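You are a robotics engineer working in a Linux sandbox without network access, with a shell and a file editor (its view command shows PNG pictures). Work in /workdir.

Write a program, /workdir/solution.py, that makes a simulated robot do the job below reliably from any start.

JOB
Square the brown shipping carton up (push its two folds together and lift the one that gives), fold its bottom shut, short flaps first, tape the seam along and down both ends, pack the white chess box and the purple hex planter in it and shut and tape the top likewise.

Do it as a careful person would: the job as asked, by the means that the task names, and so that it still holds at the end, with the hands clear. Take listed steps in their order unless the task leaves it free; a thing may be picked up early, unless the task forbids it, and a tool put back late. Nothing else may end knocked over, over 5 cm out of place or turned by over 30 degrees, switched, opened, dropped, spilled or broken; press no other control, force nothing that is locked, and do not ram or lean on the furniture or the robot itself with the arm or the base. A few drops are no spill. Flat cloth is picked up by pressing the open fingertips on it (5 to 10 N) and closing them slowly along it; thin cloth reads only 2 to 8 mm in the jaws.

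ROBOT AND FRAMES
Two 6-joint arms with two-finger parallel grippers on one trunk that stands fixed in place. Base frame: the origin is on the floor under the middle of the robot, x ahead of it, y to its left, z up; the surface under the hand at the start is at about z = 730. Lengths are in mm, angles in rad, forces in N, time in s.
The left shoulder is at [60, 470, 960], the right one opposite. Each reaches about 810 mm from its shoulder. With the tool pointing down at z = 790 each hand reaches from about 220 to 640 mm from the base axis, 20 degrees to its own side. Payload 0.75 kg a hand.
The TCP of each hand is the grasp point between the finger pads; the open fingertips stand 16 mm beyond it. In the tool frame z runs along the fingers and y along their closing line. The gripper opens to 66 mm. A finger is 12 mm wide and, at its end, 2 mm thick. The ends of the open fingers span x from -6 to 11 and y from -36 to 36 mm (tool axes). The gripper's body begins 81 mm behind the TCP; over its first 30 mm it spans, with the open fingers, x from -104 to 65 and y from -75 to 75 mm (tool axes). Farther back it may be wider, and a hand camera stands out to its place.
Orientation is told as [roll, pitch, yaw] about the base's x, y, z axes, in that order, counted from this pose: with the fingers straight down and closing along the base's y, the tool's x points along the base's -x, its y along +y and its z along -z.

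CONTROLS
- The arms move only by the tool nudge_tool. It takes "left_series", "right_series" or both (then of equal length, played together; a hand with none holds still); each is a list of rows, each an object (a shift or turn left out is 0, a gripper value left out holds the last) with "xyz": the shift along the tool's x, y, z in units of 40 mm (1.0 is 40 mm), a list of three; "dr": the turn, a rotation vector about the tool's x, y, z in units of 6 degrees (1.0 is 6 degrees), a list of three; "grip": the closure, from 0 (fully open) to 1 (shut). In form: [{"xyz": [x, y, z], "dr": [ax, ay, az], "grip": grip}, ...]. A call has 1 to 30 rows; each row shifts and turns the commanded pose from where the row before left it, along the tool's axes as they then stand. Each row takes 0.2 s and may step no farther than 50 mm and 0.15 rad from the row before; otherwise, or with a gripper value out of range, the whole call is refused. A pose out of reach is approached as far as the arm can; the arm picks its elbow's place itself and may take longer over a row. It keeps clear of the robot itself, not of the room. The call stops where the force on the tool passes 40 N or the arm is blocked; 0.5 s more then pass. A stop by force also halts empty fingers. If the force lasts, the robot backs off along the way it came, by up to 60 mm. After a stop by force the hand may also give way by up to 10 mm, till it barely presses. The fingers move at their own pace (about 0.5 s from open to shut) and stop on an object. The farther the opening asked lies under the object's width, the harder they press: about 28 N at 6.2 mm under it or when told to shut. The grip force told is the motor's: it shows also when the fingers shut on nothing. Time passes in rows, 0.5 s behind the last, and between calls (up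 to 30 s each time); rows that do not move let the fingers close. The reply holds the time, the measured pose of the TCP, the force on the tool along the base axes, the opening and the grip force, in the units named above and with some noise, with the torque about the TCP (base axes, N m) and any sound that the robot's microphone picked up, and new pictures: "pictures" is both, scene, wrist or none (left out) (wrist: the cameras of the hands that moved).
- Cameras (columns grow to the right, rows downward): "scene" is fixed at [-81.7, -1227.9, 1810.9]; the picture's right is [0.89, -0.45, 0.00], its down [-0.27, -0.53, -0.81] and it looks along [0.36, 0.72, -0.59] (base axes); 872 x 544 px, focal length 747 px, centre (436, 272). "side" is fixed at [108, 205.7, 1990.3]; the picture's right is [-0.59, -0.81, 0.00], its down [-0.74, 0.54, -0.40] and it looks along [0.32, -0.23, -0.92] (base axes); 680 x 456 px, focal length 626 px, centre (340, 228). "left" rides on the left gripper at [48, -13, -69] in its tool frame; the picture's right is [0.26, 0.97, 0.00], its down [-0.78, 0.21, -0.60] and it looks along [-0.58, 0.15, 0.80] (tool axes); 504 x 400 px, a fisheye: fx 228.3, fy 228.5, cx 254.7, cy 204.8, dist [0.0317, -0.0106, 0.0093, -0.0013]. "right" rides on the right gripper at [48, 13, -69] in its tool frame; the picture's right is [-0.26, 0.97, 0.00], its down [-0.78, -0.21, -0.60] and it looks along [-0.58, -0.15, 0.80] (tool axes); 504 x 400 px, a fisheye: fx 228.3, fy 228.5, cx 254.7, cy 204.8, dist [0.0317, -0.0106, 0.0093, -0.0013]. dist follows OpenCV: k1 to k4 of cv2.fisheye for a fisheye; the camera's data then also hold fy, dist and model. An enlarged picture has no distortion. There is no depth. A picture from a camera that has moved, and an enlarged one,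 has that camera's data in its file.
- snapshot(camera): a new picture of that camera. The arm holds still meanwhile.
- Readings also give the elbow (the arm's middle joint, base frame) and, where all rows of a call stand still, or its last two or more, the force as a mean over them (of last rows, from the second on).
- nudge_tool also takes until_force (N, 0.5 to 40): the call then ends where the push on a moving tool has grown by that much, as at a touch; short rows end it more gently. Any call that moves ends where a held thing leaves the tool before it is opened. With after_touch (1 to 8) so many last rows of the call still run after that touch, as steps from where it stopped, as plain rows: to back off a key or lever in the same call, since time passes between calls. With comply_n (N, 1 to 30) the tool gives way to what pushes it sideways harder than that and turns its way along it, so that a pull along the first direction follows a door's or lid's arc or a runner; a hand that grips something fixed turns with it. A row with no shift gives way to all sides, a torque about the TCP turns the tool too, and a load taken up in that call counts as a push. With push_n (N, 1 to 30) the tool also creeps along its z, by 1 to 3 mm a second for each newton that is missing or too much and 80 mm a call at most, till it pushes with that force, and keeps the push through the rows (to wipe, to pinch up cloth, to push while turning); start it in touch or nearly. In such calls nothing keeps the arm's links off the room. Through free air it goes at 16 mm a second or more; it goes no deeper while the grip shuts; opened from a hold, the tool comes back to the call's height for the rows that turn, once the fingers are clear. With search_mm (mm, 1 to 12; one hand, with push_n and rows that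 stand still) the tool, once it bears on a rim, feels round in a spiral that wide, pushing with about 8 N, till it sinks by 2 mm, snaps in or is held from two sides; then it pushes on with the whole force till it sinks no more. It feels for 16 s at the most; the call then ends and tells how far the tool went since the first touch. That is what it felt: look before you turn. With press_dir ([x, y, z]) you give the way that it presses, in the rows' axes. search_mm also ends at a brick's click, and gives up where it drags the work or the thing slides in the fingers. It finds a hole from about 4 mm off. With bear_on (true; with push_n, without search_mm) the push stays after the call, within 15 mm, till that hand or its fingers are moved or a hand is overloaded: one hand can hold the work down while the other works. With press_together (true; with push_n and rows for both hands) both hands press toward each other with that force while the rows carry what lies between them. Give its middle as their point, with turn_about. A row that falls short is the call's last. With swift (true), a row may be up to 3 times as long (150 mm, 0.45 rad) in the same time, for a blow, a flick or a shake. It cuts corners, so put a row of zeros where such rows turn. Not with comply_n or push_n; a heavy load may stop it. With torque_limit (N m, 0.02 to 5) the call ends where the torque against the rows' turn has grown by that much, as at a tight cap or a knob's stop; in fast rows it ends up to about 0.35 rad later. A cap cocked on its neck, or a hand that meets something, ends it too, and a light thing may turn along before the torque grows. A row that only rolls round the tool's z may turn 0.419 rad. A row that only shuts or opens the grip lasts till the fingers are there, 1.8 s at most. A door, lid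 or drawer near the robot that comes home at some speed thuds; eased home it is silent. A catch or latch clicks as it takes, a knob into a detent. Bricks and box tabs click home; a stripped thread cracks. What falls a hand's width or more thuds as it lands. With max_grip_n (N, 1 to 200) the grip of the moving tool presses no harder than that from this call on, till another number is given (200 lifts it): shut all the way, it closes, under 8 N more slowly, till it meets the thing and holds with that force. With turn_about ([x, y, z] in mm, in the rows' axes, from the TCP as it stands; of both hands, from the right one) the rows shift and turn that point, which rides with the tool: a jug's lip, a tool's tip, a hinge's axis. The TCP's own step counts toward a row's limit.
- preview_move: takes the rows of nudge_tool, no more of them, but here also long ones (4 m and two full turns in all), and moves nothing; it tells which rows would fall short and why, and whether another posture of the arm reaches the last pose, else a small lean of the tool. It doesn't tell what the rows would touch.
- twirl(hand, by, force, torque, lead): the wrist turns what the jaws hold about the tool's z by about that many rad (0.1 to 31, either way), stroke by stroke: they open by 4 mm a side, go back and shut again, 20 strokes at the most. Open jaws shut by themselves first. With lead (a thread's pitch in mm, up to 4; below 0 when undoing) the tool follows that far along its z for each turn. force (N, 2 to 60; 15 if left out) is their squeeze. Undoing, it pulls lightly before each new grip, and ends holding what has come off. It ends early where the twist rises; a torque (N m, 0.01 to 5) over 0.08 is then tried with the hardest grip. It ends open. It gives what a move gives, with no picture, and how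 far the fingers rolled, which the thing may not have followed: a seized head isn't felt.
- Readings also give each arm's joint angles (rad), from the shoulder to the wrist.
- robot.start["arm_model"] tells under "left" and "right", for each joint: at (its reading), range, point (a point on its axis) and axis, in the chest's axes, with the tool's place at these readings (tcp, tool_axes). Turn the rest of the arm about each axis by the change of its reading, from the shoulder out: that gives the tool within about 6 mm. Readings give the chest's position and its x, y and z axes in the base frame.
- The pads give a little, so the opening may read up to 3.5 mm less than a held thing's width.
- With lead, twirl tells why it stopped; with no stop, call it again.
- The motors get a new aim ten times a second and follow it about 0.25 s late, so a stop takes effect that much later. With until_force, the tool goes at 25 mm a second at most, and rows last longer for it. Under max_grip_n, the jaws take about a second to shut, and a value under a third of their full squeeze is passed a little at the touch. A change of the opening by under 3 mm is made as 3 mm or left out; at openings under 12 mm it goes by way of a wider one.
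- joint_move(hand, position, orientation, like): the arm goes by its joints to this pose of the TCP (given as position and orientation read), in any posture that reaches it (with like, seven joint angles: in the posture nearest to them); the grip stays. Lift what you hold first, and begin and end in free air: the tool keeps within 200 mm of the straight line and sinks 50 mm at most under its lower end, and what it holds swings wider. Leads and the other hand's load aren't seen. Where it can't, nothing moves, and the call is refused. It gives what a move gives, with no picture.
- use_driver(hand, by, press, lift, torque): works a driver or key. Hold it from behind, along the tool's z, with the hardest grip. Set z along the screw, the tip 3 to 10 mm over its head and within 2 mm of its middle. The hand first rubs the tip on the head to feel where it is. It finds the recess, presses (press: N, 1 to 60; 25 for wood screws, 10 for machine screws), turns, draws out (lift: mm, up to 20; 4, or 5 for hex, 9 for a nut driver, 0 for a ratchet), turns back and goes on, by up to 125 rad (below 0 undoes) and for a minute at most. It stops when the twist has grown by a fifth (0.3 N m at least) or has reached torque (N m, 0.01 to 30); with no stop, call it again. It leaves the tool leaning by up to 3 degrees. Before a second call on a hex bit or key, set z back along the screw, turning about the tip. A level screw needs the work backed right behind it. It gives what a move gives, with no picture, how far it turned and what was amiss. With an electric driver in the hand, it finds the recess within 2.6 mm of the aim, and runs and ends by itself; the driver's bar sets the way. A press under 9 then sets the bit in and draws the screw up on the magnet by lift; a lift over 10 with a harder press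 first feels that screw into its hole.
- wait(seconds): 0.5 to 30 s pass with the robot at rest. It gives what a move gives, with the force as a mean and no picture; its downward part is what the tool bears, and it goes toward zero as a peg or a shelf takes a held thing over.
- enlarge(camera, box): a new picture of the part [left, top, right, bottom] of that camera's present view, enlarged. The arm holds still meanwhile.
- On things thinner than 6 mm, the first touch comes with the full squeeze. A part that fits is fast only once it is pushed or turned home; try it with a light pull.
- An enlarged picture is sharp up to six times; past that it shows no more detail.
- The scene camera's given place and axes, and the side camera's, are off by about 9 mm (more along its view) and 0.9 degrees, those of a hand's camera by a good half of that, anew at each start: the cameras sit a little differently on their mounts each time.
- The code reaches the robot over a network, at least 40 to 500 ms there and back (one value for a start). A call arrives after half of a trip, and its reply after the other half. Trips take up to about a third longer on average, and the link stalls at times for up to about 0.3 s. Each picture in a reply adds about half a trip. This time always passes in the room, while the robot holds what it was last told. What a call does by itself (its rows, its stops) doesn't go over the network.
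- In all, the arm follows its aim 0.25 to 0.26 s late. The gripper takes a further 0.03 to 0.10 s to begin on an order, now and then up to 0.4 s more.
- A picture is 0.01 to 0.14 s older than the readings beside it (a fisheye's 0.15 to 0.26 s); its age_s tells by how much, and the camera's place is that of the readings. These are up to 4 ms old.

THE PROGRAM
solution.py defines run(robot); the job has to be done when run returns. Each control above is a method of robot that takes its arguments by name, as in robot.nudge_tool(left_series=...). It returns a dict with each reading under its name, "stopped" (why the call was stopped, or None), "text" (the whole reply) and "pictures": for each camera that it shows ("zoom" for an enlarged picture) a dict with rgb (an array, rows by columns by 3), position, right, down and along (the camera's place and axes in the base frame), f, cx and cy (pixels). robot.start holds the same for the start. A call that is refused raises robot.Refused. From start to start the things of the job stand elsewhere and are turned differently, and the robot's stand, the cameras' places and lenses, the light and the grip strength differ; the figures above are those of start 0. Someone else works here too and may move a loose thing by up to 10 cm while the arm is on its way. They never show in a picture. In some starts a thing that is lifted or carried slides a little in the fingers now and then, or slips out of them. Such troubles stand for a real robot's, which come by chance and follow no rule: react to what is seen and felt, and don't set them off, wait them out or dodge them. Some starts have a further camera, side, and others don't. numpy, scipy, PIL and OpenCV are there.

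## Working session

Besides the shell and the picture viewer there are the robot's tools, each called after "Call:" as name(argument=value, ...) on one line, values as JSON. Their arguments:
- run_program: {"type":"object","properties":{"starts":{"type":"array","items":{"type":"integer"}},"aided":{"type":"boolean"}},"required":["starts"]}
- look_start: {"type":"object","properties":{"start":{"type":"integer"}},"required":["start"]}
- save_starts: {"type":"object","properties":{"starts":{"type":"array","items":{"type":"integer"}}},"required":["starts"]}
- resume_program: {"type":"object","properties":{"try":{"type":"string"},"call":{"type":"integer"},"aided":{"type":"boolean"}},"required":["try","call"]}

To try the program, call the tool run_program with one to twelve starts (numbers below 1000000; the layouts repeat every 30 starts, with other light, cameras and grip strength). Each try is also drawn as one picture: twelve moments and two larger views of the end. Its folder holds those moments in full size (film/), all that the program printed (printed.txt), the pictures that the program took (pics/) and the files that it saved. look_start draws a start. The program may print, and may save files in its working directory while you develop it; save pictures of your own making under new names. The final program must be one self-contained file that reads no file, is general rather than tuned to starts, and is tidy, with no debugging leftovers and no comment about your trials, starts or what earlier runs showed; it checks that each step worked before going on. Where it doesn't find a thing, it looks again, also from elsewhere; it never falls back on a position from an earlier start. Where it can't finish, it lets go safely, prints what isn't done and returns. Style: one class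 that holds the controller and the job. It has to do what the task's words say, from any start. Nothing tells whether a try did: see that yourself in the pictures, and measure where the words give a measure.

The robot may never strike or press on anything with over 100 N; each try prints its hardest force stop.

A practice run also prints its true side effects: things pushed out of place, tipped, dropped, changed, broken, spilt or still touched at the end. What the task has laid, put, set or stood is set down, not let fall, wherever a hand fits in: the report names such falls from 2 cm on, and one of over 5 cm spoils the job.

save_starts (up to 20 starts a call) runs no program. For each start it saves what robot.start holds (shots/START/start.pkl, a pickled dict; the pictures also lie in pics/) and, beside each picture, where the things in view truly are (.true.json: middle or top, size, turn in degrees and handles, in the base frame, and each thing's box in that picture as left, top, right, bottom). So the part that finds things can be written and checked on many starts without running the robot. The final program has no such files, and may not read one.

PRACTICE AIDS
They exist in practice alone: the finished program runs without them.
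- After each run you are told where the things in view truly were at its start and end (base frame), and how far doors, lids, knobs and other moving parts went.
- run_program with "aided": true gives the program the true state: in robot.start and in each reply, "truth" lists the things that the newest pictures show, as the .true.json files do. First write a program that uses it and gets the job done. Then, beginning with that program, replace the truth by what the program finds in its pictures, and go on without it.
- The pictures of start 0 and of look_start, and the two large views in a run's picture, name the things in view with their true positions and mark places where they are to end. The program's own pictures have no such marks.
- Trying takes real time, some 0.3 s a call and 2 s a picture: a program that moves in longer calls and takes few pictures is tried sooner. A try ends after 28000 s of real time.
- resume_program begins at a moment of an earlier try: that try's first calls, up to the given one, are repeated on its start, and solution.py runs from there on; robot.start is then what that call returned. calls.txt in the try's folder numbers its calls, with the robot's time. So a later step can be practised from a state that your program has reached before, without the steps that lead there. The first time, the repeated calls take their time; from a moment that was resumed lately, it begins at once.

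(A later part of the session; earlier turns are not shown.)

```bash
cd /workdir; cat src/00_head.py src/10_arm.py
```

```text
"""Squares a flat carton, shuts and tapes its bottom, packs it, and shuts and tapes its top.

Lengths are in mm, forces in N; angles are in degrees unless they belong to a joint.
"""
from collections import namedtuple
from contextlib import suppress
from itertools import dropwhile, product
from types import SimpleNamespace

import cv2
import numpy as np
from scipy.spatial import ConvexHull
from scipy.spatial.distance import cdist
from scipy.spatial.transform import Rotation

X, Y, Z = np.eye(3)
LEVEL = np.array([1.0, 1.0, 0.0])
DOWN = np.diag([-1.0, 1.0, -1.0])
HANDS = ("left", "right")
TABLE = 730.0
Unfinished, Slipped = RuntimeError, InterruptedError

# A pose of the TCP, with the closure of the grip and the force with which the hand is to push there.
Way = namedtuple("Way", "p R grip push", defaults=(None, None))
# A convex body in its place, with the weights of log red, green and blue by which it stands out (None: it only hides).
Part = namedtuple("Part", "body p R tint")
# The middle and axes of the carton (x along the long walls, y along the tube), the angle between its walls, and
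# how far its flaps are folded: those at the -y and the +y end, each on the -x, +x, -z and +z wall.
Carton = namedtuple("Carton", "p R angle flaps")


def vec(*values):
    return np.array(values if len(values) > 1 else values[0], float)


def norm(v):
    return float(np.linalg.norm(v))


def unit(v):
    return vec(v) / norm(v)


def sin(degrees):
    return np.sin(np.radians(degrees))


def cos(degrees):
    return np.cos(np.radians(degrees))


def wrap(degrees, period=360.0):
    return (degrees + period / 2) % period - period / 2


def heading(v):
    return float(np.degrees(np.arctan2(v[1], v[0])))


def toward(degrees):
    return vec(cos(degrees), sin(degrees), 0)


def spin(rotation_vector):
    return cv2.Rodrigues(vec(rotation_vector))[0]


def swing(axis, angles):
    """The rotations about a unit axis by any array of angles in rad."""
    K = np.cross(np.eye(3), axis)
    angles = np.asarray(angles)[..., None, None]
    return np.eye(3) + np.sin(angles) * K + (1 - np.cos(angles)) * (K @ K)


def turn(axis, degrees):
    return spin(unit(axis) * np.radians(degrees))


def twist(R):
    return Rotation.from_matrix(R).as_rotvec()


def frame(z, y):
    """The rotation whose z axis is z and whose y axis is as near to y as can be."""
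    z = unit(z)
    y = unit(y - z * (y @ z))
    return np.column_stack([np.cross(y, z), y, z])


def solid(corners, spacing=9.0, above=-np.inf):
    """A convex body: its faces, and points along its edges (above a height) with the two faces that meet at each."""
    hull = ConvexHull(vec(corners))
    samples = []
    for face, (triangle, neighbours) in enumerate(zip(hull.simplices, hull.neighbors)):
        for k, other in enumerate(neighbours):
            sides = hull.equations[[face, other]]
            if other > face and sides[0, :3] @ sides[1, :3] < 0.998:
                a, b = hull.points[np.delete(triangle, k)]
                count = round(norm(b - a) / spacing) if max(a[2], b[2]) > above else 0
                samples += [(a + (b - a) * (i + 0.5) / count, unit(b - a), sides) for i in range(count)]
    points, tangents, sides = map(np.array, zip(*samples))
    return SimpleNamespace(faces=np.unique(hull.equations.round(5), axis=0), half=np.abs(hull.points).max(0), corners=hull.points,
                           points=points, tangents=tangents, sides=sides)


def block(*size):
    return solid(vec(list(product((-0.5, 0.5), repeat=3))) * size)


def hiding(parts):
    return [part._replace(tint=None) for part in parts]


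def prism(radius, height, sides):
    return solid([toward(360 * k / sides) * radius + Z * z * height for k in range(sides) for z in (-0.5, 0.5)])


class CartonPacker:
    """The controller of the two arms, the vision, and the job."""

    # ------------------------------------------------------------------ the arms

    SHOULDER = {"left": vec(60, 470, 960), "right": vec(60, -470, 960)}
    UPPER_ARM, FOREARM, HAND, ELBOW_OFFSET = 305.94, 300.0, 200.0, 0.1974
    JOINT_LOW = vec(-3.054, -1.815, 0.035, -3.054, -1.832, -3.054)
    JOINT_HIGH = vec(3.054, 1.2217, 3.106, 3.054, 2.199, 3.054)
    STIFFNESS = vec(43, 265, 227, 10.4, 37.1, 10.4)  # N m per rad
    FRICTION = vec(4.5, 10, 9.5, 3.5, 3, 6) / 1000  # rad by which a joint trails its aim
    UNBORNE = vec(0, 11, 6, 2, 3, 0)  # weight at the hand that each joint's motor doesn't make up for
    EFFORT = vec(450, 450, 350, 120, 160, 60)  # mm of way that a rad of each joint counts as
    FINGERTIP = vec(4, 0, 16)

    def __init__(self, robot):
        self.robot = robot
        self.reading = dict(robot.start)
        self.sounds = []
        self.errors = {h: np.zeros(12) for h in HANDS}  # of the six joints' readings, and of the camera's mount
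        self.aim = {h: self.forward(h, self.angles(h)) for h in HANDS}
        self.goal = {h: Way(*self.pose(h)) for h in HANDS}
        self.lead = {h: np.zeros(6) for h in HANDS}
        self.trim = {h: np.zeros(3) for h in HANDS}
        self.point = {h: self.FINGERTIP for h in HANDS}
        self.load = {h: None for h in HANDS}
        self.held = {h: np.zeros((0, 4)) for h in HANDS}
        self.carried = {h: None for h in HANDS}
        self.adrift = set(HANDS)
        self.tone = {h: np.zeros(3) for h in HANDS}
        self.things = {}
        self.places, self.grasps, self.fallen = {}, {}, set()
        self.carton = None
        self.pinned = None  # the carton's middle, from the left fingertips while these press on it
        self.gun, self.swivel, self.gun_home = None, 0.0, None
        self.dice = np.random.default_rng(0)

    def links(self, hand, q):
        """The point and axis of each joint, and the pose of the TCP, at these joint angles."""
        side = 1 if hand == "right" else -1
        p, R, joints = self.SHOULDER[hand], np.eye(3), []
        chain = ((side * Z, 0, 0), (Y, self.ELBOW_OFFSET, self.UPPER_ARM), (Y, -self.ELBOW_OFFSET, self.FOREARM),
                 (side * Z, 0, 0), (Y, 0, 0), (side * Z, 0, self.HAND))
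        for angle, (axis, offset, length) in zip(np.moveaxis(q, -1, 0), chain):
            joints.append((p, R @ axis))
            R = R @ (swing(axis, angle + offset) if angle.ndim else spin(axis * (angle + offset)))
            p = p + R[..., 2] * length
        return joints, p, R

    def forward(self, hand, q):
        return self.links(hand, q)[1:]

    def joints(self, hand, p, R):
        """The joint angles for a pose of the TCP, or None where the arm is too short."""
        side = 1 if hand == "right" else -1
        w = p - R[:, 2] * self.HAND - self.SHOULDER[hand]
        bend = (w @ w - self.UPPER_ARM ** 2 - self.FOREARM ** 2) / (2 * self.UPPER_ARM * self.FOREARM)
        if abs(bend) > 0.985:
            return None
        elbow = np.arccos(bend)
        waist = np.arctan2(w[1], w[0])
        pitch = (np.arctan2(np.hypot(w[0], w[1]), w[2])
                 - np.arctan2(self.FOREARM * np.sin(elbow), self.UPPER_ARM + self.FOREARM * bend))
        M = (spin(Z * waist) @ spin(Y * (pitch + elbow))).T @ R
        return vec(side * waist, pitch - self.ELBOW_OFFSET, elbow + self.ELBOW_OFFSET,
                   side * np.arctan2(M[1, 2], M[0, 2]), np.arccos(np.clip(M[2, 2], -1, 1)),
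                   side * np.arctan2(M[2, 1], -M[2, 0]))

    def spare(self, hand, q):
        """How far, in rad, these joint angles stay from their limits, from a straight elbow and from a wrist flip."""
        q = q - self.errors[hand][:6]
        return min((q - self.JOINT_LOW).min(), (self.JOINT_HIGH - q).min(), q[..., 4].min() - 0.15, q[..., 2].min() - 0.4)

    def margin(self, hand, ways):
        """What the joints have to spare along these poses."""
        Q = [self.joints(hand, w[0], w[1]) for w in ways]
        if any(q is None for q in Q):
            return -9.0
        return -1.0 if len(Q) > 1 and np.abs(np.diff(Q, axis=0)).max() > 2.0 else self.spare(hand, vec(Q))

    def choose(self, hand, plans, ignore=None):
        """Of (cost, poses) plans, the poses that are cheapest once joint limits and nearby things are counted."""
        best = (np.inf, None)
        for cost, ways in sorted(plans, key=lambda plan: plan[0]):
            margin = self.margin(hand, ways) if cost < best[0] else -1
            if margin > 0.02:
                cost += 200 * max(0, 0.2 - margin)
                if ignore is not None:
                    gap = self.clearance(hand, vec([self.joints(hand, w.p, w.R) for w in ways]), ignore).min()
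                    cost += 3 * max(0, 12 - gap) if gap > -20 else np.inf
                best = min(best, (cost, ways), key=lambda plan: plan[0])
        if best[1] is None:
            raise Unfinished(f"the {hand} hand has no posture for the next move")
        return best[1]

    def angles(self, hand):
        return np.delete(vec(self.reading[hand + "_joint angles"]), 2)

    def true_angles(self, hand):
        return self.angles(hand) + self.errors[hand][:6]

    def pose(self, hand):
        """Where the TCP truly is, by the readings and their known errors."""
        return self.forward(hand, self.true_angles(hand))

    def tip(self, hand):
        p, R = self.pose(hand)
        return p + R @ self.point[hand]

    def width(self, hand):
        return self.reading[hand + "_width"]

    def call(self, name, **arguments):
        reply = getattr(self.robot, name)(**arguments)
        self.reading.update(reply)
        self.sounds += [line for line in reply.get("text", "").split("\n") if line.startswith("heard")]
        return reply

    def leverage(self, hand, q, point):
        """By how many rad each joint gives for each newton at a point of the tool."""
        joints, p, R = self.links(hand, q)
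        return vec([np.cross(axis, p + R @ point - at) for at, axis in joints]) / 1000 / self.STIFFNESS[:, None]

    def sag(self, hand, q):
        """By how much the joints give under the arm's weight and its load."""
        sag = self.leverage(hand, q, -100 * Z)[:, 2] * self.UNBORNE
        if self.load[hand] is not None:
            sag += self.leverage(hand, q, self.load[hand][0])[:, 2] * self.load[hand][1]
        return sag

    def felt(self, hand):
        """The force with which a hand pushes at its working point, going by how far its soft joints give."""
        q = self.true_angles(hand)
        give = self.joints(hand, *self.aim[hand]) - self.angles(hand) - self.sag(hand, q)
        slopes = self.leverage(hand, q, self.point[hand]) / self.FRICTION[:, None]
        return np.linalg.solve(slopes.T @ slopes + np.eye(3) / 100, slopes.T @ (give / self.FRICTION))

    def between(self, hand, a, b, share, by_joints):
        """The pose that lies this share of the way from a to b."""
        if by_joints:
            qa, qb = self.joints(hand, a.p, a.R), self.joints(hand, b.p, b.R)
            if qa is None or qb is None:
                raise Unfinished(f"the {hand} hand can't reach {b.p.round()}")
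            p, R = self.forward(hand, qa + (qb - qa) * share)
        else:
            p, R = a.p + (b.p - a.p) * share, a.R @ spin(twist(a.R.T @ b.R) * share)
        pushes = [np.zeros(3) if w.push is None else w.push for w in (a, b)]
        return Way(p, R, b.grip, pushes[0] + (pushes[1] - pushes[0]) * share)

    def sample(self, routes, step, by_joints):
        """Cuts the hands' routes into equally many poses that lie at most step apart."""
        poses = {h: [] for h in routes}
        last = {h: self.goal[h] for h in routes}
        for i in range(max(map(len, routes.values()))):
            ends = {h: Way(*route[min(i, len(route) - 1)]) for h, route in routes.items()}
            count = 1
            for h, end in ends.items():
                probe = [self.between(h, last[h], end, k / 6, by_joints) for k in range(7)]
                for a, b in zip(probe, probe[1:]):
                    count = max(count, 6 * norm(b.p - a.p) / step, 6 * norm(twist(a.R.T @ b.R)) / 0.135,
                                6 * norm(b.push - a.push) / 4)
            count = int(np.ceil(count - 1e-6))
            for h, end in ends.items():
                poses[h] += [self.between(h, last[h], end, (k + 1) / count, by_joints) for k in range(count)]
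            last = ends
        return poses

    def aims(self, hand, poses):
        """What has to be commanded for the soft, sticking joints to pass through these poses."""
        before = self.joints(hand, self.goal[hand].p, self.goal[hand].R)
        lead, aims = self.lead[hand], []
        for way in poses:
            q = self.joints(hand, way.p, way.R)
            trimmed = self.joints(hand, way.p + self.trim[hand], way.R)
            if q is None or trimmed is None or np.abs(q - before).max() > 1.2:
                raise Unfinished(f"the {hand} hand can't reach {way.p.round()}")
            lead = np.clip(lead + 4 * (q - before), -self.FRICTION, self.FRICTION)
            aimed = (trimmed - self.errors[hand][:6] + lead + self.sag(hand, q)
                     + self.leverage(hand, q, self.point[hand]) @ way.push)
            limited = np.clip(aimed, self.JOINT_LOW + 0.01, self.JOINT_HIGH - 0.01)
            if np.abs(limited - aimed).max() > 0.08:
                raise Unfinished(f"the {hand} hand can't reach {way.p.round()}")
            aims.append(Way(*self.forward(hand, limited), way.grip))
            before = q
        return aims, lead

    def move(self, left=None, right=None, step=42.0, by_joints=False, **options):
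        """Moves one hand or both through the given poses; tells whether they got to the end."""
        routes = {h: r if isinstance(r, list) else [r] for h, r in zip(HANDS, (left, right)) if r is not None}
        poses = self.sample(routes, step, by_joints)
        planned = {h: self.aims(h, poses[h]) for h in routes}
        rows, reached = {h: [] for h in routes}, []
        last = {h: Way(*self.aim[h]) for h in routes}
        for ends in zip(*(planned[h][0] for h in routes)):
            ends = dict(zip(routes, ends))
            count = int(1 + max(max(norm(e.p - last[h].p) / 49, norm(twist(last[h].R.T @ e.R)) / 0.148)
                                for h, e in ends.items()))
            for k in range(count):
                for h, end in ends.items():
                    a, b = last[h], self.between(h, last[h], end, 1 / (count - k), False)
                    row = {"xyz": (a.R.T @ (b.p - a.p) / 40).tolist(),
                           "dr": (np.degrees(twist(a.R.T @ b.R)) / 6).tolist()}
                    rows[h].append(row if b.grip is None else {**row, "grip": float(b.grip)})
                    last[h] = b
                reached.append(dict(last))
        for first in range(0, len(reached), 30):
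            series = {h + "_series": rows[h][first:first + 30] for h in routes}
            reply = self.call("nudge_tool", **series, **options)
            if reply["stopped"] or "out of reach" in reply["text"] or "fell short" in reply["text"]:
                self.recover(routes)
                return False
            for h in routes:
                self.aim[h] = reached[first:first + 30][-1][h][:2]
        for h in routes:
            self.goal[h], self.lead[h] = poses[h][-1], planned[h][1]
        self.check_hands()
        return True

    def recover(self, moved):
        """After a stop, which slackens both hands: anchors them, and has one that was pressing at rest press again."""
        pressing = {h: (self.goal[h], self.trim[h]) for h in HANDS if h not in moved and np.any(self.goal[h].push)}
        self.call("wait", seconds=1)
        self.adrift.update(HANDS)
        self.anchor()
        self.check_hands()
        for hand, (way, self.trim[hand]) in pressing.items():
            self.move(**{hand: way}, step=6)

    def anchor(self, like=None):
        """Tells each hand whose aim is no longer known exactly, in absolute terms, to stay where it is."""
        for hand in sorted(self.adrift):
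            self.goal[hand], self.lead[hand], self.trim[hand] = Way(*self.pose(hand)), np.zeros(6), np.zeros(3)
            p, R = self.aim[hand] = self.forward(hand, self.angles(hand) + self.sag(hand, self.true_angles(hand)))
            with suppress(self.robot.Refused):
                self.call("joint_move", hand=hand, position=p.tolist(),
                          like=np.insert(self.angles(hand) if like is None else like, 2, 0).tolist(),
                          orientation=Rotation.from_matrix(R @ DOWN).as_euler("xyz").tolist())
                self.adrift.discard(hand)

    def lag(self, hand):
        """How far the hand's working point still is from where it was sent."""
        return self.goal[hand].p + self.goal[hand].R @ self.point[hand] - self.tip(hand)

    def shifted(self, hand, by=(0, 0, 0), grip=None):
        return Way(self.goal[hand].p + vec(by), self.goal[hand].R, grip)

    def grip(self, hand, closure, force=200):
        return self.move(**{hand: self.goal[hand]._replace(grip=closure)}, max_grip_n=force)

    def settle(self, hand, tolerance=2.0, axes=np.eye(3)):
        """Corrects the aim of a hand that is free along these axes till it is where it was sent."""
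        for _ in range(3):
            lag = self.lag(hand) @ axes.T @ axes
            if norm(lag) < tolerance:
                return
            self.trim[hand] = np.clip(self.trim[hand] + lag, -15, 15)
            self.move(**{hand: self.goal[hand]})

    def at_tip(self, point, R, grip=None, push=None):
        """The pose that puts the middle of the fingertips at a point."""
        return Way(point - R @ self.FINGERTIP, R, grip, push)

    # ------------------------------------------------------------------ ways through the room

    # Balls (x, y, z, radius, in the tool's axes) that fill a shut hand; the first four move with the fingers.
    BALLS = vec((3, 4, 0, 16), (3, -4, 0, 16), (0, 22, -42, 25), (0, -22, -42, 25), (0, 58, -90, 25), (0, -58, -90, 25),
                (0, 0, -95, 30), (54, 0, -85, 20), (-82, 0, -105, 34), (-40, 0, -120, 30), (0, 0, -145, 38),
                (0, 0, -200, 45))
    ROOM = {"table": [Part(block(1400, 2000, 200), vec(400, 0, TABLE - 100), np.eye(3), None)],
            "platform": [Part(block(600, 1500, 300), vec(-110, 0, 690), np.eye(3), None)]}

    def balls(self, hand, q, with_load=True):
        """Middles and radii of balls that fill the arm, the hand and what it holds."""
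        joints, p, R = self.links(hand, q)
        local = np.vstack([self.BALLS, self.held[hand][:None if with_load else 0]])
        local[:4, 1] += np.sign(local[:4, 1]) * self.width(hand) / 2
        shoulder, elbow, wrist = (joints[k][0] for k in (1, 2, 4))
        arm = [wrist + (elbow - wrist) * share for share in (0.25, 0.5, 0.75, 1)] + [(elbow + shoulder) / 2]
        return (np.concatenate([p[..., None, :] + local[:, :3] @ np.swapaxes(R, -1, -2), np.stack(arm, -2)], -2),
                np.append(local[:, 3], np.full(len(arm), 48)))

    def clearance(self, hand, q, ignore=()):
        """How far the arm keeps from the room, the things in it and the other arm."""
        middles, radii = self.balls(hand, q)
        other = HANDS[hand == "left"]
        others, other_radii = self.balls(other, self.true_angles(other))
        gaps = [(cdist(middles.reshape(-1, 3), others) - other_radii - 12).min(1).reshape(middles.shape[:-1])]
        for part in (part for name, parts in {**self.ROOM, **self.things}.items() if name not in ignore for part in parts):
            beyond = np.abs((middles - part.p) @ part.R) - part.body.half
            gaps.append(np.linalg.norm(np.maximum(beyond, 0), axis=-1) + np.minimum(beyond.max(-1), 0))
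        return (np.min(gaps, 0) - radii).min(-1)

    def route(self, hand, way):
        """Joint angles on a short way to a pose that keeps clear of everything."""
        ends = [self.joints(hand, w.p, w.R) for w in (self.goal[hand], way)]
        if ends[0] is None or ends[1] is None:
            raise Unfinished(f"the {hand} hand can't reach {way.p.round()}")
        first, last = ends
        at_ends = self.clearance(hand, vec(ends))
        shares = np.linspace(0, 1, 9)[1:, None]

        def costs(vias):
            stops = np.concatenate([np.broadcast_to(first, (len(vias), 1, 6)), vias,
                                    np.broadcast_to(last, (len(vias), 1, 6))], 1)
            q = (stops[:, :-1, None] + np.diff(stops, axis=1)[:, :, None] * shares).reshape(len(vias), -1, 6)
            wanted = np.minimum(32, np.minimum(*(gap - 3 + 0.2 * np.linalg.norm((q - end) * self.EFFORT, axis=-1)
                                                 for gap, end in zip(at_ends, ends))))
            outreach = np.sin(q[..., 1] + self.ELBOW_OFFSET) + np.sin(q[..., 1] + q[..., 2])
            lack = np.maximum(wanted - self.clearance(hand, q), 100 * (0.45 - outreach)).max(1).clip(0)
            height = self.forward(hand, q)[0][..., 2].mean(1) if self.carried[hand] else 0
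            return np.linalg.norm(np.diff(stops, axis=1) * self.EFFORT, axis=-1).sum(1) + 60 * lack + 2 * height, lack

        best = first + (last - first) * vec(1 / 3, 2 / 3)[:, None]
        if costs(best[None])[1][0] == 0:
            return [last]
        dice = self.dice
        low, high = np.maximum(self.JOINT_LOW + 0.15, vec(-9, -9, 0.6, -9, 0.3, -9)), self.JOINT_HIGH - 0.15
        for scale in (1, 1, 0.6, 0.4, 0.25, 0.15, 0.1):
            vias = best + scale * (dice.normal(size=(160, 2, 6)) + dice.normal(size=(160, 1, 6))) * 90 / self.EFFORT.clip(200)
            vias[:20] = vec(ends) + dice.normal(size=(20, 2, 6)) * 0.08 - vec(0, 0.3, 0, 0, 0, 0)
            vias = np.concatenate([best[None], np.clip(vias, low, high)])
            cost, lack = costs(vias)
            best = vias[cost.argmin()]
        if lack[cost.argmin()] > 14:
            raise Unfinished(f"the {hand} hand finds no free way to {way.p.round()}")
        return [*best, last]

    def travel(self, hand, way, step=42.0):
        """Takes a hand to a pose through free air."""
        self.trim[hand] = np.zeros(3)
        for _ in range(3):
            if self.angles(hand)[4] < 0:  # the wrist has flipped
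                self.adrift = {hand}
                self.anchor(like=self.joints(hand, *self.aim[hand]))
            ways = [Way(*self.forward(hand, q), way.grip) for q in self.route(hand, way)]
            if self.move(**{hand: ways}, by_joints=True, step=step):
                if hand not in self.adrift:
                    return
                self.anchor()
        raise Unfinished(f"the {hand} hand is held up on its way to {way.p.round()}")
```

```bash
cd /workdir; cat src/20_see.py src/25_shapes.py
```

```text
    # ------------------------------------------------------------------ the cameras

    FIELD = 1.1  # radius of a fisheye's picture, in focal lengths
    CELL = 4.0
    MOUNT = {"left": (vec(47.8, -12.8, -69.4), spin((-0.545, -0.4195, 1.262))),
             "right": (vec(47.8, 12.8, -69.4), spin((-0.449, -0.5824, 1.759)))}
    FINGER = solid([(-1.35, -0.2, 15), (8.8, -0.2, 15), (-1.35, 1.4, 15), (8.4, 1.4, 15), (-15.1, 3.4, -25),
                    (19, 3.4, -25), (16.8, 17.8, -25), (-11, 17.8, -25)], 4.0, -20)
    KNUCKLE = solid([(-15, 3, -24), (20, 3, -24), (17, 18, -22), (-30, 5, -64), (26, 3, -60), (-12, 18, -22),
                     (21, 38, -32), (21, 47, -48), (22, 47, -75), (-22, 47, -75), (-24, 4, -75), (22, 4, -75)])
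    RAIL = Part(block(48, 170, 40), vec(0, 0, -91), np.eye(3), None)
    CARD, PURPLE = vec(1, -0.5, -0.5), vec(0.2, -0.4, 0.2)
    WHITE, PALE = vec(0.8, -1.9, 1.2), vec(-0.5, 0, 1)  # white against the table, and against card
    BLUE, ORANGE, BLACK = vec(-0.4, 0, 0.4), vec(0.5, 0, -0.5), vec(-0.15, -0.15, -0.15)

    @staticmethod
    def project(view, d):
        """Pixels of points given in the camera's axes."""
        radius = np.hypot(d[..., 0], d[..., 1]) + 1e-9
        angle = np.arctan2(radius, d[..., 2])
        return view.centre + view.focal * d[..., :2] * (np.interp(angle, *view.lens) / radius)[..., None]

    @staticmethod
    def pick(image, pixels):
        """Values of an image between its pixels."""
        flat = pixels.reshape(-1, 2).astype(np.float32)
        padded = np.resize(flat, (len(flat) // 256 + 1, 256, 2))
        values = cv2.remap(image, padded, None, cv2.INTER_LINEAR, borderMode=cv2.BORDER_CONSTANT)
        return values.reshape(-1, *image.shape[2:])[:len(flat)].reshape(*pixels.shape[:-1], *image.shape[2:])

    def camera(self, hand, q, errors=None):
        """Where a hand's camera truly is, and its axes, at these readings of the joints."""
        errors = self.errors[hand] if errors is None else errors
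        p, R = self.forward(hand, q + errors[:6])
        eye, axes = self.mount(hand, errors[6:])
        return p + R @ eye, R @ axes

    def mount(self, hand, errors):
        eye, axes = self.MOUNT[hand]
        return eye + errors[:3], spin(errors[3:]) @ axes

    def fingers(self, width, body):
        return [Part(body, Y * side * width / 2, np.diag([1.0, side, 1.0]), self.BLACK) for side in (1, -1)]

    def develop(self, hand, picture):
        """A hand's picture as log colours, with its lens and the readings that belong to it."""
        angles = np.linspace(0, np.pi, 1200)
        bent = angles * (1 + sum(k * np.minimum(angles, 1.3) ** (2 * i + 2) for i, k in enumerate(picture["dist"])))
        view = SimpleNamespace(hand=hand, q=self.angles(hand), width=self.width(hand), lens=(angles, bent),
                               focal=vec(picture["f"], picture["fy"]), centre=vec(picture["cx"], picture["cy"]) - 0.5)
        view.colour = np.log(cv2.GaussianBlur(np.asarray(picture["rgb"], np.float32), (0, 0), 0.6) + 20)
        own, other = (self.balls(h, self.true_angles(h), with_load=False) for h in (hand, HANDS[hand == "left"]))
        view.arms = [np.concatenate([a[-4:], b]) for a, b in zip(own, other)]
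        self.mask(view)
        return view

    def mask(self, view, hand_hides=True):
        """Marks where the picture shows the room, and not the lens's rim or the robot."""
        rows, columns = view.colour.shape[:2]
        d = (np.stack(np.meshgrid(np.arange(1.5, columns, 4), np.arange(1.5, rows, 4)), -1) - view.centre) / view.focal
        radius = np.linalg.norm(d, axis=-1, keepdims=True) + 1e-9
        angle = np.interp(radius, *view.lens[::-1])
        eye, axes = self.mount(view.hand, self.errors[view.hand][6:])
        rays = np.concatenate([d / radius * np.sin(angle), np.cos(angle)], -1) @ axes.T
        clear = radius[..., 0] < self.FIELD
        if hand_hides:
            for part in [self.RAIL, *self.fingers(view.width, self.FINGER), *self.fingers(view.width, self.KNUCKLE)]:
                clear &= np.isinf(self.depths(eye, rays, part))
            place, turned = self.camera(view.hand, view.q)
            sights = (view.arms[0] - place) @ turned @ axes.T
            clear &= (rays @ sights.T < np.sqrt(np.abs((sights ** 2).sum(1) - view.arms[1] ** 2))).all(-1)
        view.clear = cv2.erode(cv2.resize(np.float32(clear), (columns, rows)), np.ones((3, 3), np.uint8), borderValue=0)

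    def peek(self, hand, target, side=Z, distance=270):
        """A picture of a place from about that side of it, taken from a free pose near the hand's present one."""
        eye, axes = self.MOUNT[hand]
        sight, options = frame(axes[:, 2] - 0.3 * axes[:, 1], Y), []
        for _ in range(700):
            back = unit(unit(side) + self.dice.normal(size=3) * self.dice.uniform(0, 0.5))
            R = frame(-back, self.dice.normal(size=3)) @ sight.T
            farther = self.dice.uniform(0, 90)
            q = self.joints(hand, target + back * (distance + farther) - R @ eye, R)
            if q is not None and self.spare(hand, q) > 0.15:
                options.append((900 * norm(back - unit(side)) + 1.5 * farther
                                + norm((q - self.true_angles(hand)) * self.EFFORT), q))
        for _, q in sorted(options, key=lambda option: option[0]):
            if self.clearance(hand, q) > 35:
                self.travel(hand, Way(*self.forward(hand, q), None if len(self.held[hand]) else 0))
                break
        return self.look(hand)

    def look(self, hand):
        """A picture from a hand, taken once the arm has come to rest."""
        self.call("wait", seconds=0.5)
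        return self.develop(hand, self.call("snapshot", camera=hand)["pictures"][hand])

    @staticmethod
    def depths(eye, directions, part):
        """How many lengths of each direction away from the eye the part is met."""
        normals = part.body.faces[:, :3] @ part.R.T
        heights = normals @ (eye - part.p) + part.body.faces[:, 3]
        slopes = directions @ normals.T + 1e-12
        enter = np.where(slopes < 0, -heights / slopes, 0).max(-1)
        leave = np.where(slopes > 0, -heights / slopes, np.inf).min(-1)
        return np.where(enter < leave, enter, np.inf)

    def outline(self, view, camera, parts):
        """The visible points on the parts' contours, with their pixels and the way outward there."""
        eye, axes = camera
        found = []
        for index, (body, p, R, tint) in enumerate(parts):
            if tint is None:
                continue
            local_eye = (eye - p) @ R
            facing = body.sides[..., :3] @ local_eye + body.sides[..., 3] > 0
            rim = facing[:, 0] != facing[:, 1]
            points, tangents = body.points[rim], body.tangents[rim]
            outward = np.cross(tangents, points - local_eye)
            outward *= (np.sign((outward * body.sides[rim, :, :3].sum(1)).sum(1))
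                        / (np.linalg.norm(outward, axis=1) + 1e-9))[:, None]
            found.append((np.full(len(points), index), points, p + points @ R.T - eye, tangents @ R.T, outward @ R.T))
        owner, local, sight, tangent, outward = map(np.concatenate, zip(*found))
        pixel = self.project(view, sight @ axes)
        along = self.project(view, (sight + tangent) @ axes) - pixel
        across = along[:, ::-1] * vec(1, -1) / (np.linalg.norm(along, axis=1)[:, None] + 1e-9)
        across *= np.sign(((self.project(view, (sight + outward) @ axes) - pixel) * across).sum(1))[:, None]
        distance = np.linalg.norm(sight, axis=1)
        near, far = (vec([self.depths(eye, sight + outward * gap, part) for part in parts]) for gap in (0.2, 2.5))
        tints = vec([np.zeros(3) if part.tint is None else part.tint for part in parts])
        inner = np.isfinite(far.min(0)) & (tints[far.argmin(0)] == tints[owner]).all(1)
        keep = (near.min(0) > 1 - 1.5 / distance) & ~(inner & (far.min(0) < 1 + 4 / distance))
        keep &= self.pick(view.clear, pixel) > 0.99
        return SimpleNamespace(owner=owner[keep], local=local[keep], pixel=pixel[keep], across=across[keep],
                               tint=tints[owner[keep]], inner=inner[keep])

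    def match(self, view, camera, parts, reach):
        """Adds to the outline how far outward, within reach, the picture shows an edge, and how clearly."""
        rim = self.outline(view, camera, parts)
        blur = 2 + reach // 8
        steps = np.arange(-reach - blur, reach + blur + 1.0)
        pixels = rim.pixel[:, None] + rim.across[:, None] * steps[:, None]
        weights = np.where(rim.inner[:, None], 1 / 3, rim.tint)
        profile, clear = (self.pick(view.colour, pixels) * weights[:, None]).sum(2), self.pick(view.clear, pixels)
        span = 2 * reach + 1
        contrast = sum(profile[:, blur - k:blur - k + span] - profile[:, blur + k:blur + k + span]
                       for k in range(1, blur + 1)) / blur
        contrast = np.where(rim.inner[:, None], np.abs(contrast), contrast)
        contrast *= np.minimum(clear[:, :span], clear[:, -span:]) > 0.99
        peak = np.zeros_like(contrast)
        peak[:, 1:-1] = contrast[:, 1:-1] * (contrast[:, 1:-1] >= np.maximum(contrast[:, :-2], contrast[:, 2:]))
        best = np.argmax(np.sqrt(np.maximum(peak, 0)) / (1 + (steps[blur:-blur] / reach) ** 2), 1).clip(1, span - 2)
        before, at, after = (contrast[np.arange(len(best)), best + k] for k in (-1, 0, 1))
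        rim.offset = best - reach + np.clip((after - before) / (2 * (2 * at - before - after) + 1e-9), -0.5, 0.5)
        strength = peak[np.arange(len(best)), best]
        rim.trust = np.where(rim.inner, 0.4 * np.clip(strength / 0.1 - 0.4, 0, 1), np.clip(strength / 0.15 - 0.4, 0, 1))
        return rim

    def fit(self, views, stage, guess, spread, reaches=(24, 16, 10, 6, 4, 3)):
        """The parameters at which stage, which gives a camera and parts for each view, best meets the edges."""
        x = vec(guess)
        for reach in reaches:
            rims = [self.match(view, *shown, reach) for view, shown in zip(views, stage(x))]

            def misses(values):
                out = []
                for view, rim, ((eye, axes), parts) in zip(views, rims, stage(values)):
                    p, R = (vec([part[k] for part in parts])[rim.owner] for k in (1, 2))
                    pixel = self.project(view, (p + np.einsum("nij,nj->ni", R, rim.local) - eye) @ axes)
                    out.append(((pixel - rim.pixel) * rim.across).sum(1) - rim.offset)
                return np.concatenate(out)

            miss, trust = misses(x), np.concatenate([rim.trust for rim in rims])
            slopes = np.column_stack([(misses(x + 0.01 * step) - miss) / 0.01 for step in np.diag(spread)])
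            change, away = np.zeros(len(x)), (x - guess) / spread
            for scale in np.geomspace(reach, 0.6 + reach / 8, 6):
                weight = trust / (1 + ((miss + slopes @ change) / scale) ** 2) ** 2 / (1.2 + reach / 8) ** 2
                information = slopes.T @ (slopes * weight[:, None]) + np.eye(len(x))
                change = -np.linalg.solve(information, slopes.T @ (weight * miss) + away)
            x = x + change * spread
        met = (np.abs(miss + slopes @ change) < 2) & (trust > 0.2)
        outer = ~np.concatenate([rim.inner for rim in rims])
        seen_in = np.repeat(np.arange(len(views)), [len(rim.inner) for rim in rims])
        hits, tries = (np.bincount(seen_in[chosen], minlength=len(views)) for chosen in (met & outer, outer))
        return SimpleNamespace(x=x, doubt=np.sqrt(np.diag(np.linalg.inv(information))) * spread, count=met.sum(),
                               score=np.where(met, 1, np.where(outer, -2, -0.5)).sum(),
                               share=hits.sum() / max(tries.sum(), 1), shares=(hits + 8) / (tries + 8))

    def sighting(self, view, points):
        """Where a view shows these points, and how well: near and steep is best."""
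        eye, axes = self.camera(view.hand, view.q)
        pixels, sight = self.project(view, (points - eye) @ axes), eye - points
        return pixels, (self.pick(view.clear, pixels) > 0.99) * (300 * sight[..., 2] / (sight ** 2).sum(-1)) ** 4

    def colours(self, views, points):
        """The log colours, less the table's, that the views show at these points."""
        total, weights = 0, 1e-9
        for view in views:
            pixels, weight = self.sighting(view, points)
            total = total + (self.pick(view.colour, pixels) - self.tone[view.hand]) * weight[..., None]
            weights = weights + weight
        return total / weights[..., None], weights > 0.01

    def grid(self, height):
        x, y = np.meshgrid(np.arange(160, 900, self.CELL), np.arange(-800, 480, self.CELL), indexing="ij")
        return np.stack([x, y, np.full_like(x, TABLE + height)], -1)

    def learn_tone(self, hand, views):
        """Notes the colour in which a hand's camera shows the table."""
        colours, seen = self.colours(views, self.grid(0)[15:95, 30:270])
        colours = colours[seen] + self.tone[hand]
        greenness = colours @ vec(-1, 1, 0)
        self.tone[hand] = np.median(colours[greenness >= np.percentile(greenness, 60)], 0)

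    def find_patches(self, points, likeness, length, width):
        """The places where a rectangle fills a map of likeness (-1 to 1) well, the best first, and how it is turned there."""
        reach = np.hypot(length, width) / 2 + 25
        x, y = np.meshgrid(*[np.arange(-(reach // self.CELL), reach // self.CELL + 1) * self.CELL] * 2, indexing="ij")
        scores = []
        for yaw in range(0, 180, 5):
            beyond = np.maximum(np.abs(x * cos(yaw) + y * sin(yaw)) - length / 2,
                                np.abs(y * cos(yaw) - x * sin(yaw)) - width / 2)
            inside, ring = beyond < 0, (beyond > 4) & (beyond < 24)
            kernel = np.float32(0.6 * inside / inside.sum() - 0.4 * ring / ring.sum())
            scores.append(cv2.filter2D(np.float32(likeness), -1, kernel, borderType=cv2.BORDER_CONSTANT).ravel())
        points, yaws, scores, found = points.reshape(-1, 3), 5 * np.argmax(scores, 0), np.max(scores, 0), []
        while len(found) < 4 and scores.max() > 0.25:
            found.append((points[scores.argmax()], yaws[scores.argmax()]))
            scores[np.linalg.norm(points - found[-1][0], axis=1) < length] = 0
        return found

    # ------------------------------------------------------------------ the things

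    LENGTH, WIDTH, FLAP, PLY = 210.0, 140.0, 72.0, 3.8
    WALLS = {WIDTH: block(WIDTH + 2, 93.2, PLY), LENGTH: block(LENGTH + 2, 101, PLY)}
    FLAPS = {WIDTH: block(WIDTH - 4.5, FLAP, PLY), LENGTH: block(LENGTH - 4.5, FLAP, PLY)}
    ROLLER, ROLLER_RADIUS = vec(104.5, -57.5, 29), 13.0
    SHAPES = {
        "chess box": [Part(block(120.5, 52.5, 37), Z * 18.5, np.eye(3), WHITE),
                      Part(block(30, 52, 1), vec(-45, 0, 37), np.eye(3), BLACK)],
        "planter": [Part(solid([toward(60 * k) * r + Z * z for k in range(6) for r, z in ((21.2, -21), (27.6, 21))], 6.0),
                         Z * 21, np.eye(3), PURPLE)],
        "tape gun": [Part(prism(53.7, 47, 32), Z * 28.5, np.eye(3), ORANGE),
                     Part(prism(53.7, 1, 48), Z * 52.5, np.eye(3), vec(0.4, 0.3, -0.3)),
                     *(Part(prism(radius, 0.6, 40), Z * z, np.eye(3), vec(-0.5, -0.1, 0.2))
                       for radius, z in ((37.2, 53.3), (35, 4.5))),
                     Part(solid([(x, y, z) for x, y in ((-94, -18), (-94, 39), (14, 39), (95, -31), (89, -40)) for z in (-1, 1)]),
                          vec(18, -24, 2), np.eye(3), None),
                     Part(block(132, 21.5, 28), vec(-125, -26.4, 28), np.eye(3), BLUE),
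                     Part(prism(13.5, 53, 8), ROLLER, np.eye(3), BLACK)]}

    # How else than upright each thing may lie after a fall.
    RESTS = {"chess box": [], "planter": [],
             "tape gun": [turn(X, 180), turn(Y, -21) @ turn(X, -90), turn(Y, -6.5) @ turn(X, 90)]}

    def hinges(self, carton):
        """For each wall its middle, the way outward, its length and half its height."""
        u, v, w = carton.R.T
        d, n = u * cos(carton.angle) + w * sin(carton.angle), w * cos(carton.angle) - u * sin(carton.angle)
        return [(carton.p + shift + out * self.PLY / 2, out, length, half) for shift, out, length, half in (
            (-u * self.LENGTH / 2, n, self.WIDTH, 46.6), (u * self.LENGTH / 2, -n, self.WIDTH, 46.6),
            (-d * self.WIDTH / 2, -w, self.LENGTH, 50.5), (d * self.WIDTH / 2, w, self.LENGTH, 50.5))]

    def panels(self, carton):
        v, parts = carton.R[:, 1], []
        for (middle, out, length, half), folded in zip(self.hinges(carton), np.transpose(carton.flaps)):
            along = np.cross(v, out)
            parts.append(Part(self.WALLS[length], middle, np.column_stack([along, v, out]), self.CARD))
            for end, angle in zip((-v, v), folded):
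                reach, face = end * cos(angle) - out * sin(angle), out * cos(angle) + end * sin(angle)
                parts.append(Part(self.FLAPS[length], middle + end * half + reach * self.FLAP / 2,
                                  np.column_stack([along, reach, face]), self.CARD))
        return parts

    def placed(self, name, p, R):
        return [part._replace(p=p + R @ part.p, R=R @ part.R) for part in self.SHAPES[name]]

    def corners(self, name, p, R):
        return np.vstack([part.p + part.body.corners @ part.R.T for part in self.placed(name, p, R)])

    def lying(self, name, p, R):
        """The place of a thing that is turned so and has been let down on the table."""
        return Way(p * LEVEL + Z * (TABLE - min(self.corners(name, 0, R)[:, 2].min(), 0)), R)

    # What each thing is first found by: a patch's colour, its middle in the thing's axes, and its size.
    MARKS = {"carton": ((0.46, 0.08, -0.1), (0, 0, 10), (350, 245)),
             "chess box": ((0.68, 0.5, 0.58), (18, 0, 34), (88, 54)),
             "planter": ((-1.2, -1.9, -1.0), (0, 0, 28), (50, 50)),
             "tape gun": ((-0.35, -0.1, 0.4), (-120, -28, 40), (130, 28))}

    def likeness(self, views, points, colour):
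        """How like a colour (-1 to 1) the views show these points; 0 where none shows them."""
        colours, seen = self.colours(views, points)
        metric = np.eye(3) - 0.65 / 3
        return seen * np.clip(3 - 5 * np.linalg.norm((colours - colour) @ metric, axis=-1) / norm(colour @ metric), -1, 1)

    def spot(self, name, views, near=None, rest=np.eye(3)):
        """The rough places (x, y, yaw) in which a thing may lie, going by the patch of its colour."""
        colour, middle, size = map(vec, self.MARKS[name])
        points = self.grid(middle[2])
        likeness = self.likeness(views, points, colour)
        if near is not None:
            likeness *= np.linalg.norm((points - near)[..., :2], axis=-1) < 170 + size[0]
        return [vec(*(p - turn(Z, yaw + more) @ rest @ middle)[:2], yaw + more)
                for p, yaw in self.find_patches(points, likeness, *size)
                for more in ((0, 20, 40) if name == "planter" else (0, 180))]

    def locate(self, name, views, near=None):
        """Notes where a thing lies on the table; tells whether the pictures show it."""
        fallen = name in self.fallen

        def tried(guess):
            corners = self.corners(name, guess.p, guess.R)
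            best = sorted(views, key=lambda view: -self.sighting(view, corners)[1].sum())[:3]
            cameras = [self.camera(view.hand, view.q) for view in best]

            def made(x):
                return guess.p + x[:3], spin(np.radians(x[3:] * (fallen, fallen, 1))) @ guess.R

            def stage(x):
                parts = self.placed(name, *made(x)) + hiding(self.things.get("carton", []))
                return [(camera, parts) for camera in cameras]

            found = self.fit(best, stage, np.zeros(6), vec(12, 12, 1.5 + fallen, 3, 3, 12), (20, 12, 8, 5, 3))
            found.p, found.R = made(found.x * (1, 1, fallen, 1, 1, 1))
            return found

        guesses = [self.lying(name, vec(x, y, 0), turn(Z, yaw) @ rest) for rest in [np.eye(3)] + self.RESTS[name] * fallen
                   for x, y, yaw in self.spot(name, views, near, rest)]
        before = self.places.get(name)
        found = max(map(tried, guesses + [before] * bool(before)), key=lambda found: found.count * found.share ** 2, default=None)
        self.last = found
        if found is None or found.count < 15 or found.share < (0.45 if before and norm(before.p - found.p) < 4 else 0.6):
            return False
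        if name == "planter" and before:
            found.R = min((found.R @ turn(Z, by) for by in range(0, 360, 60)), key=lambda R: norm(R - before.R))
        self.note(name, found.p, found.R)
        return True

    def note(self, name, p, R):
        self.places[name], self.things[name] = Way(p, R), self.placed(name, p, R)

    def seek(self, name, hand, place):
        """Looks for a thing near a place, from up to three sides."""
        views, home = [], unit((self.SHOULDER[hand] - place) * LEVEL)
        for bearing, distance in ((0, 230), (-70, 300), (70, 300)):
            views.append(self.peek(hand, place + Z * 20, Z + 0.4 * turn(Z, bearing) @ home, distance))
            if self.locate(name, views, place):
                return True
        return False

    def find(self, name, hand):
        """Looks for a thing where it was last seen, then all over the table, then closely at what has its colour."""
        if name in self.places and self.seek(name, hand, self.places[name].p * LEVEL + Z * TABLE):
            return
        views = self.survey()
        if not self.locate(name, views) and not any(
                self.seek(name, hand, vec(x, y, TABLE)) for x, y, _ in self.spot(name, views)[::2]):
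            raise Unfinished(f"the {name} isn't to be seen")

    def rested(self, carton, height=0.0):
        """The carton let down on the table."""
        lowest = min(part.p[2] - np.abs(part.R[2]) @ part.body.half for part in self.panels(carton))
        return carton._replace(p=carton.p + Z * (TABLE + height - lowest))

    def note_carton(self, carton):
        self.carton, self.things["carton"] = carton, self.panels(carton)

    def fit_carton(self, views, guess, angle=0.01, flaps=0.01, reaches=(24, 16, 10, 6, 4, 3)):
        """The carton as the views show it; angle and flaps tell how far these may differ from the guess."""
        cameras = [self.camera(view.hand, view.q) for view in views]

        def made(x):
            return self.rested(Carton(guess.p + x[:3], turn(Z, x[3]) @ guess.R, guess.angle + x[4],
                                      guess.flaps + x[5:].reshape(2, 4)), x[2])

        def stage(x):
            parts = self.panels(made(x))
            return [(camera, parts) for camera in cameras]

        spread = np.concatenate([(25, 25, 1, 10, angle), np.broadcast_to(flaps, (2, 4)).ravel()])
        found = self.fit(views, stage, np.zeros(13), spread, reaches)
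        found.carton = made(found.x)
        return found
```

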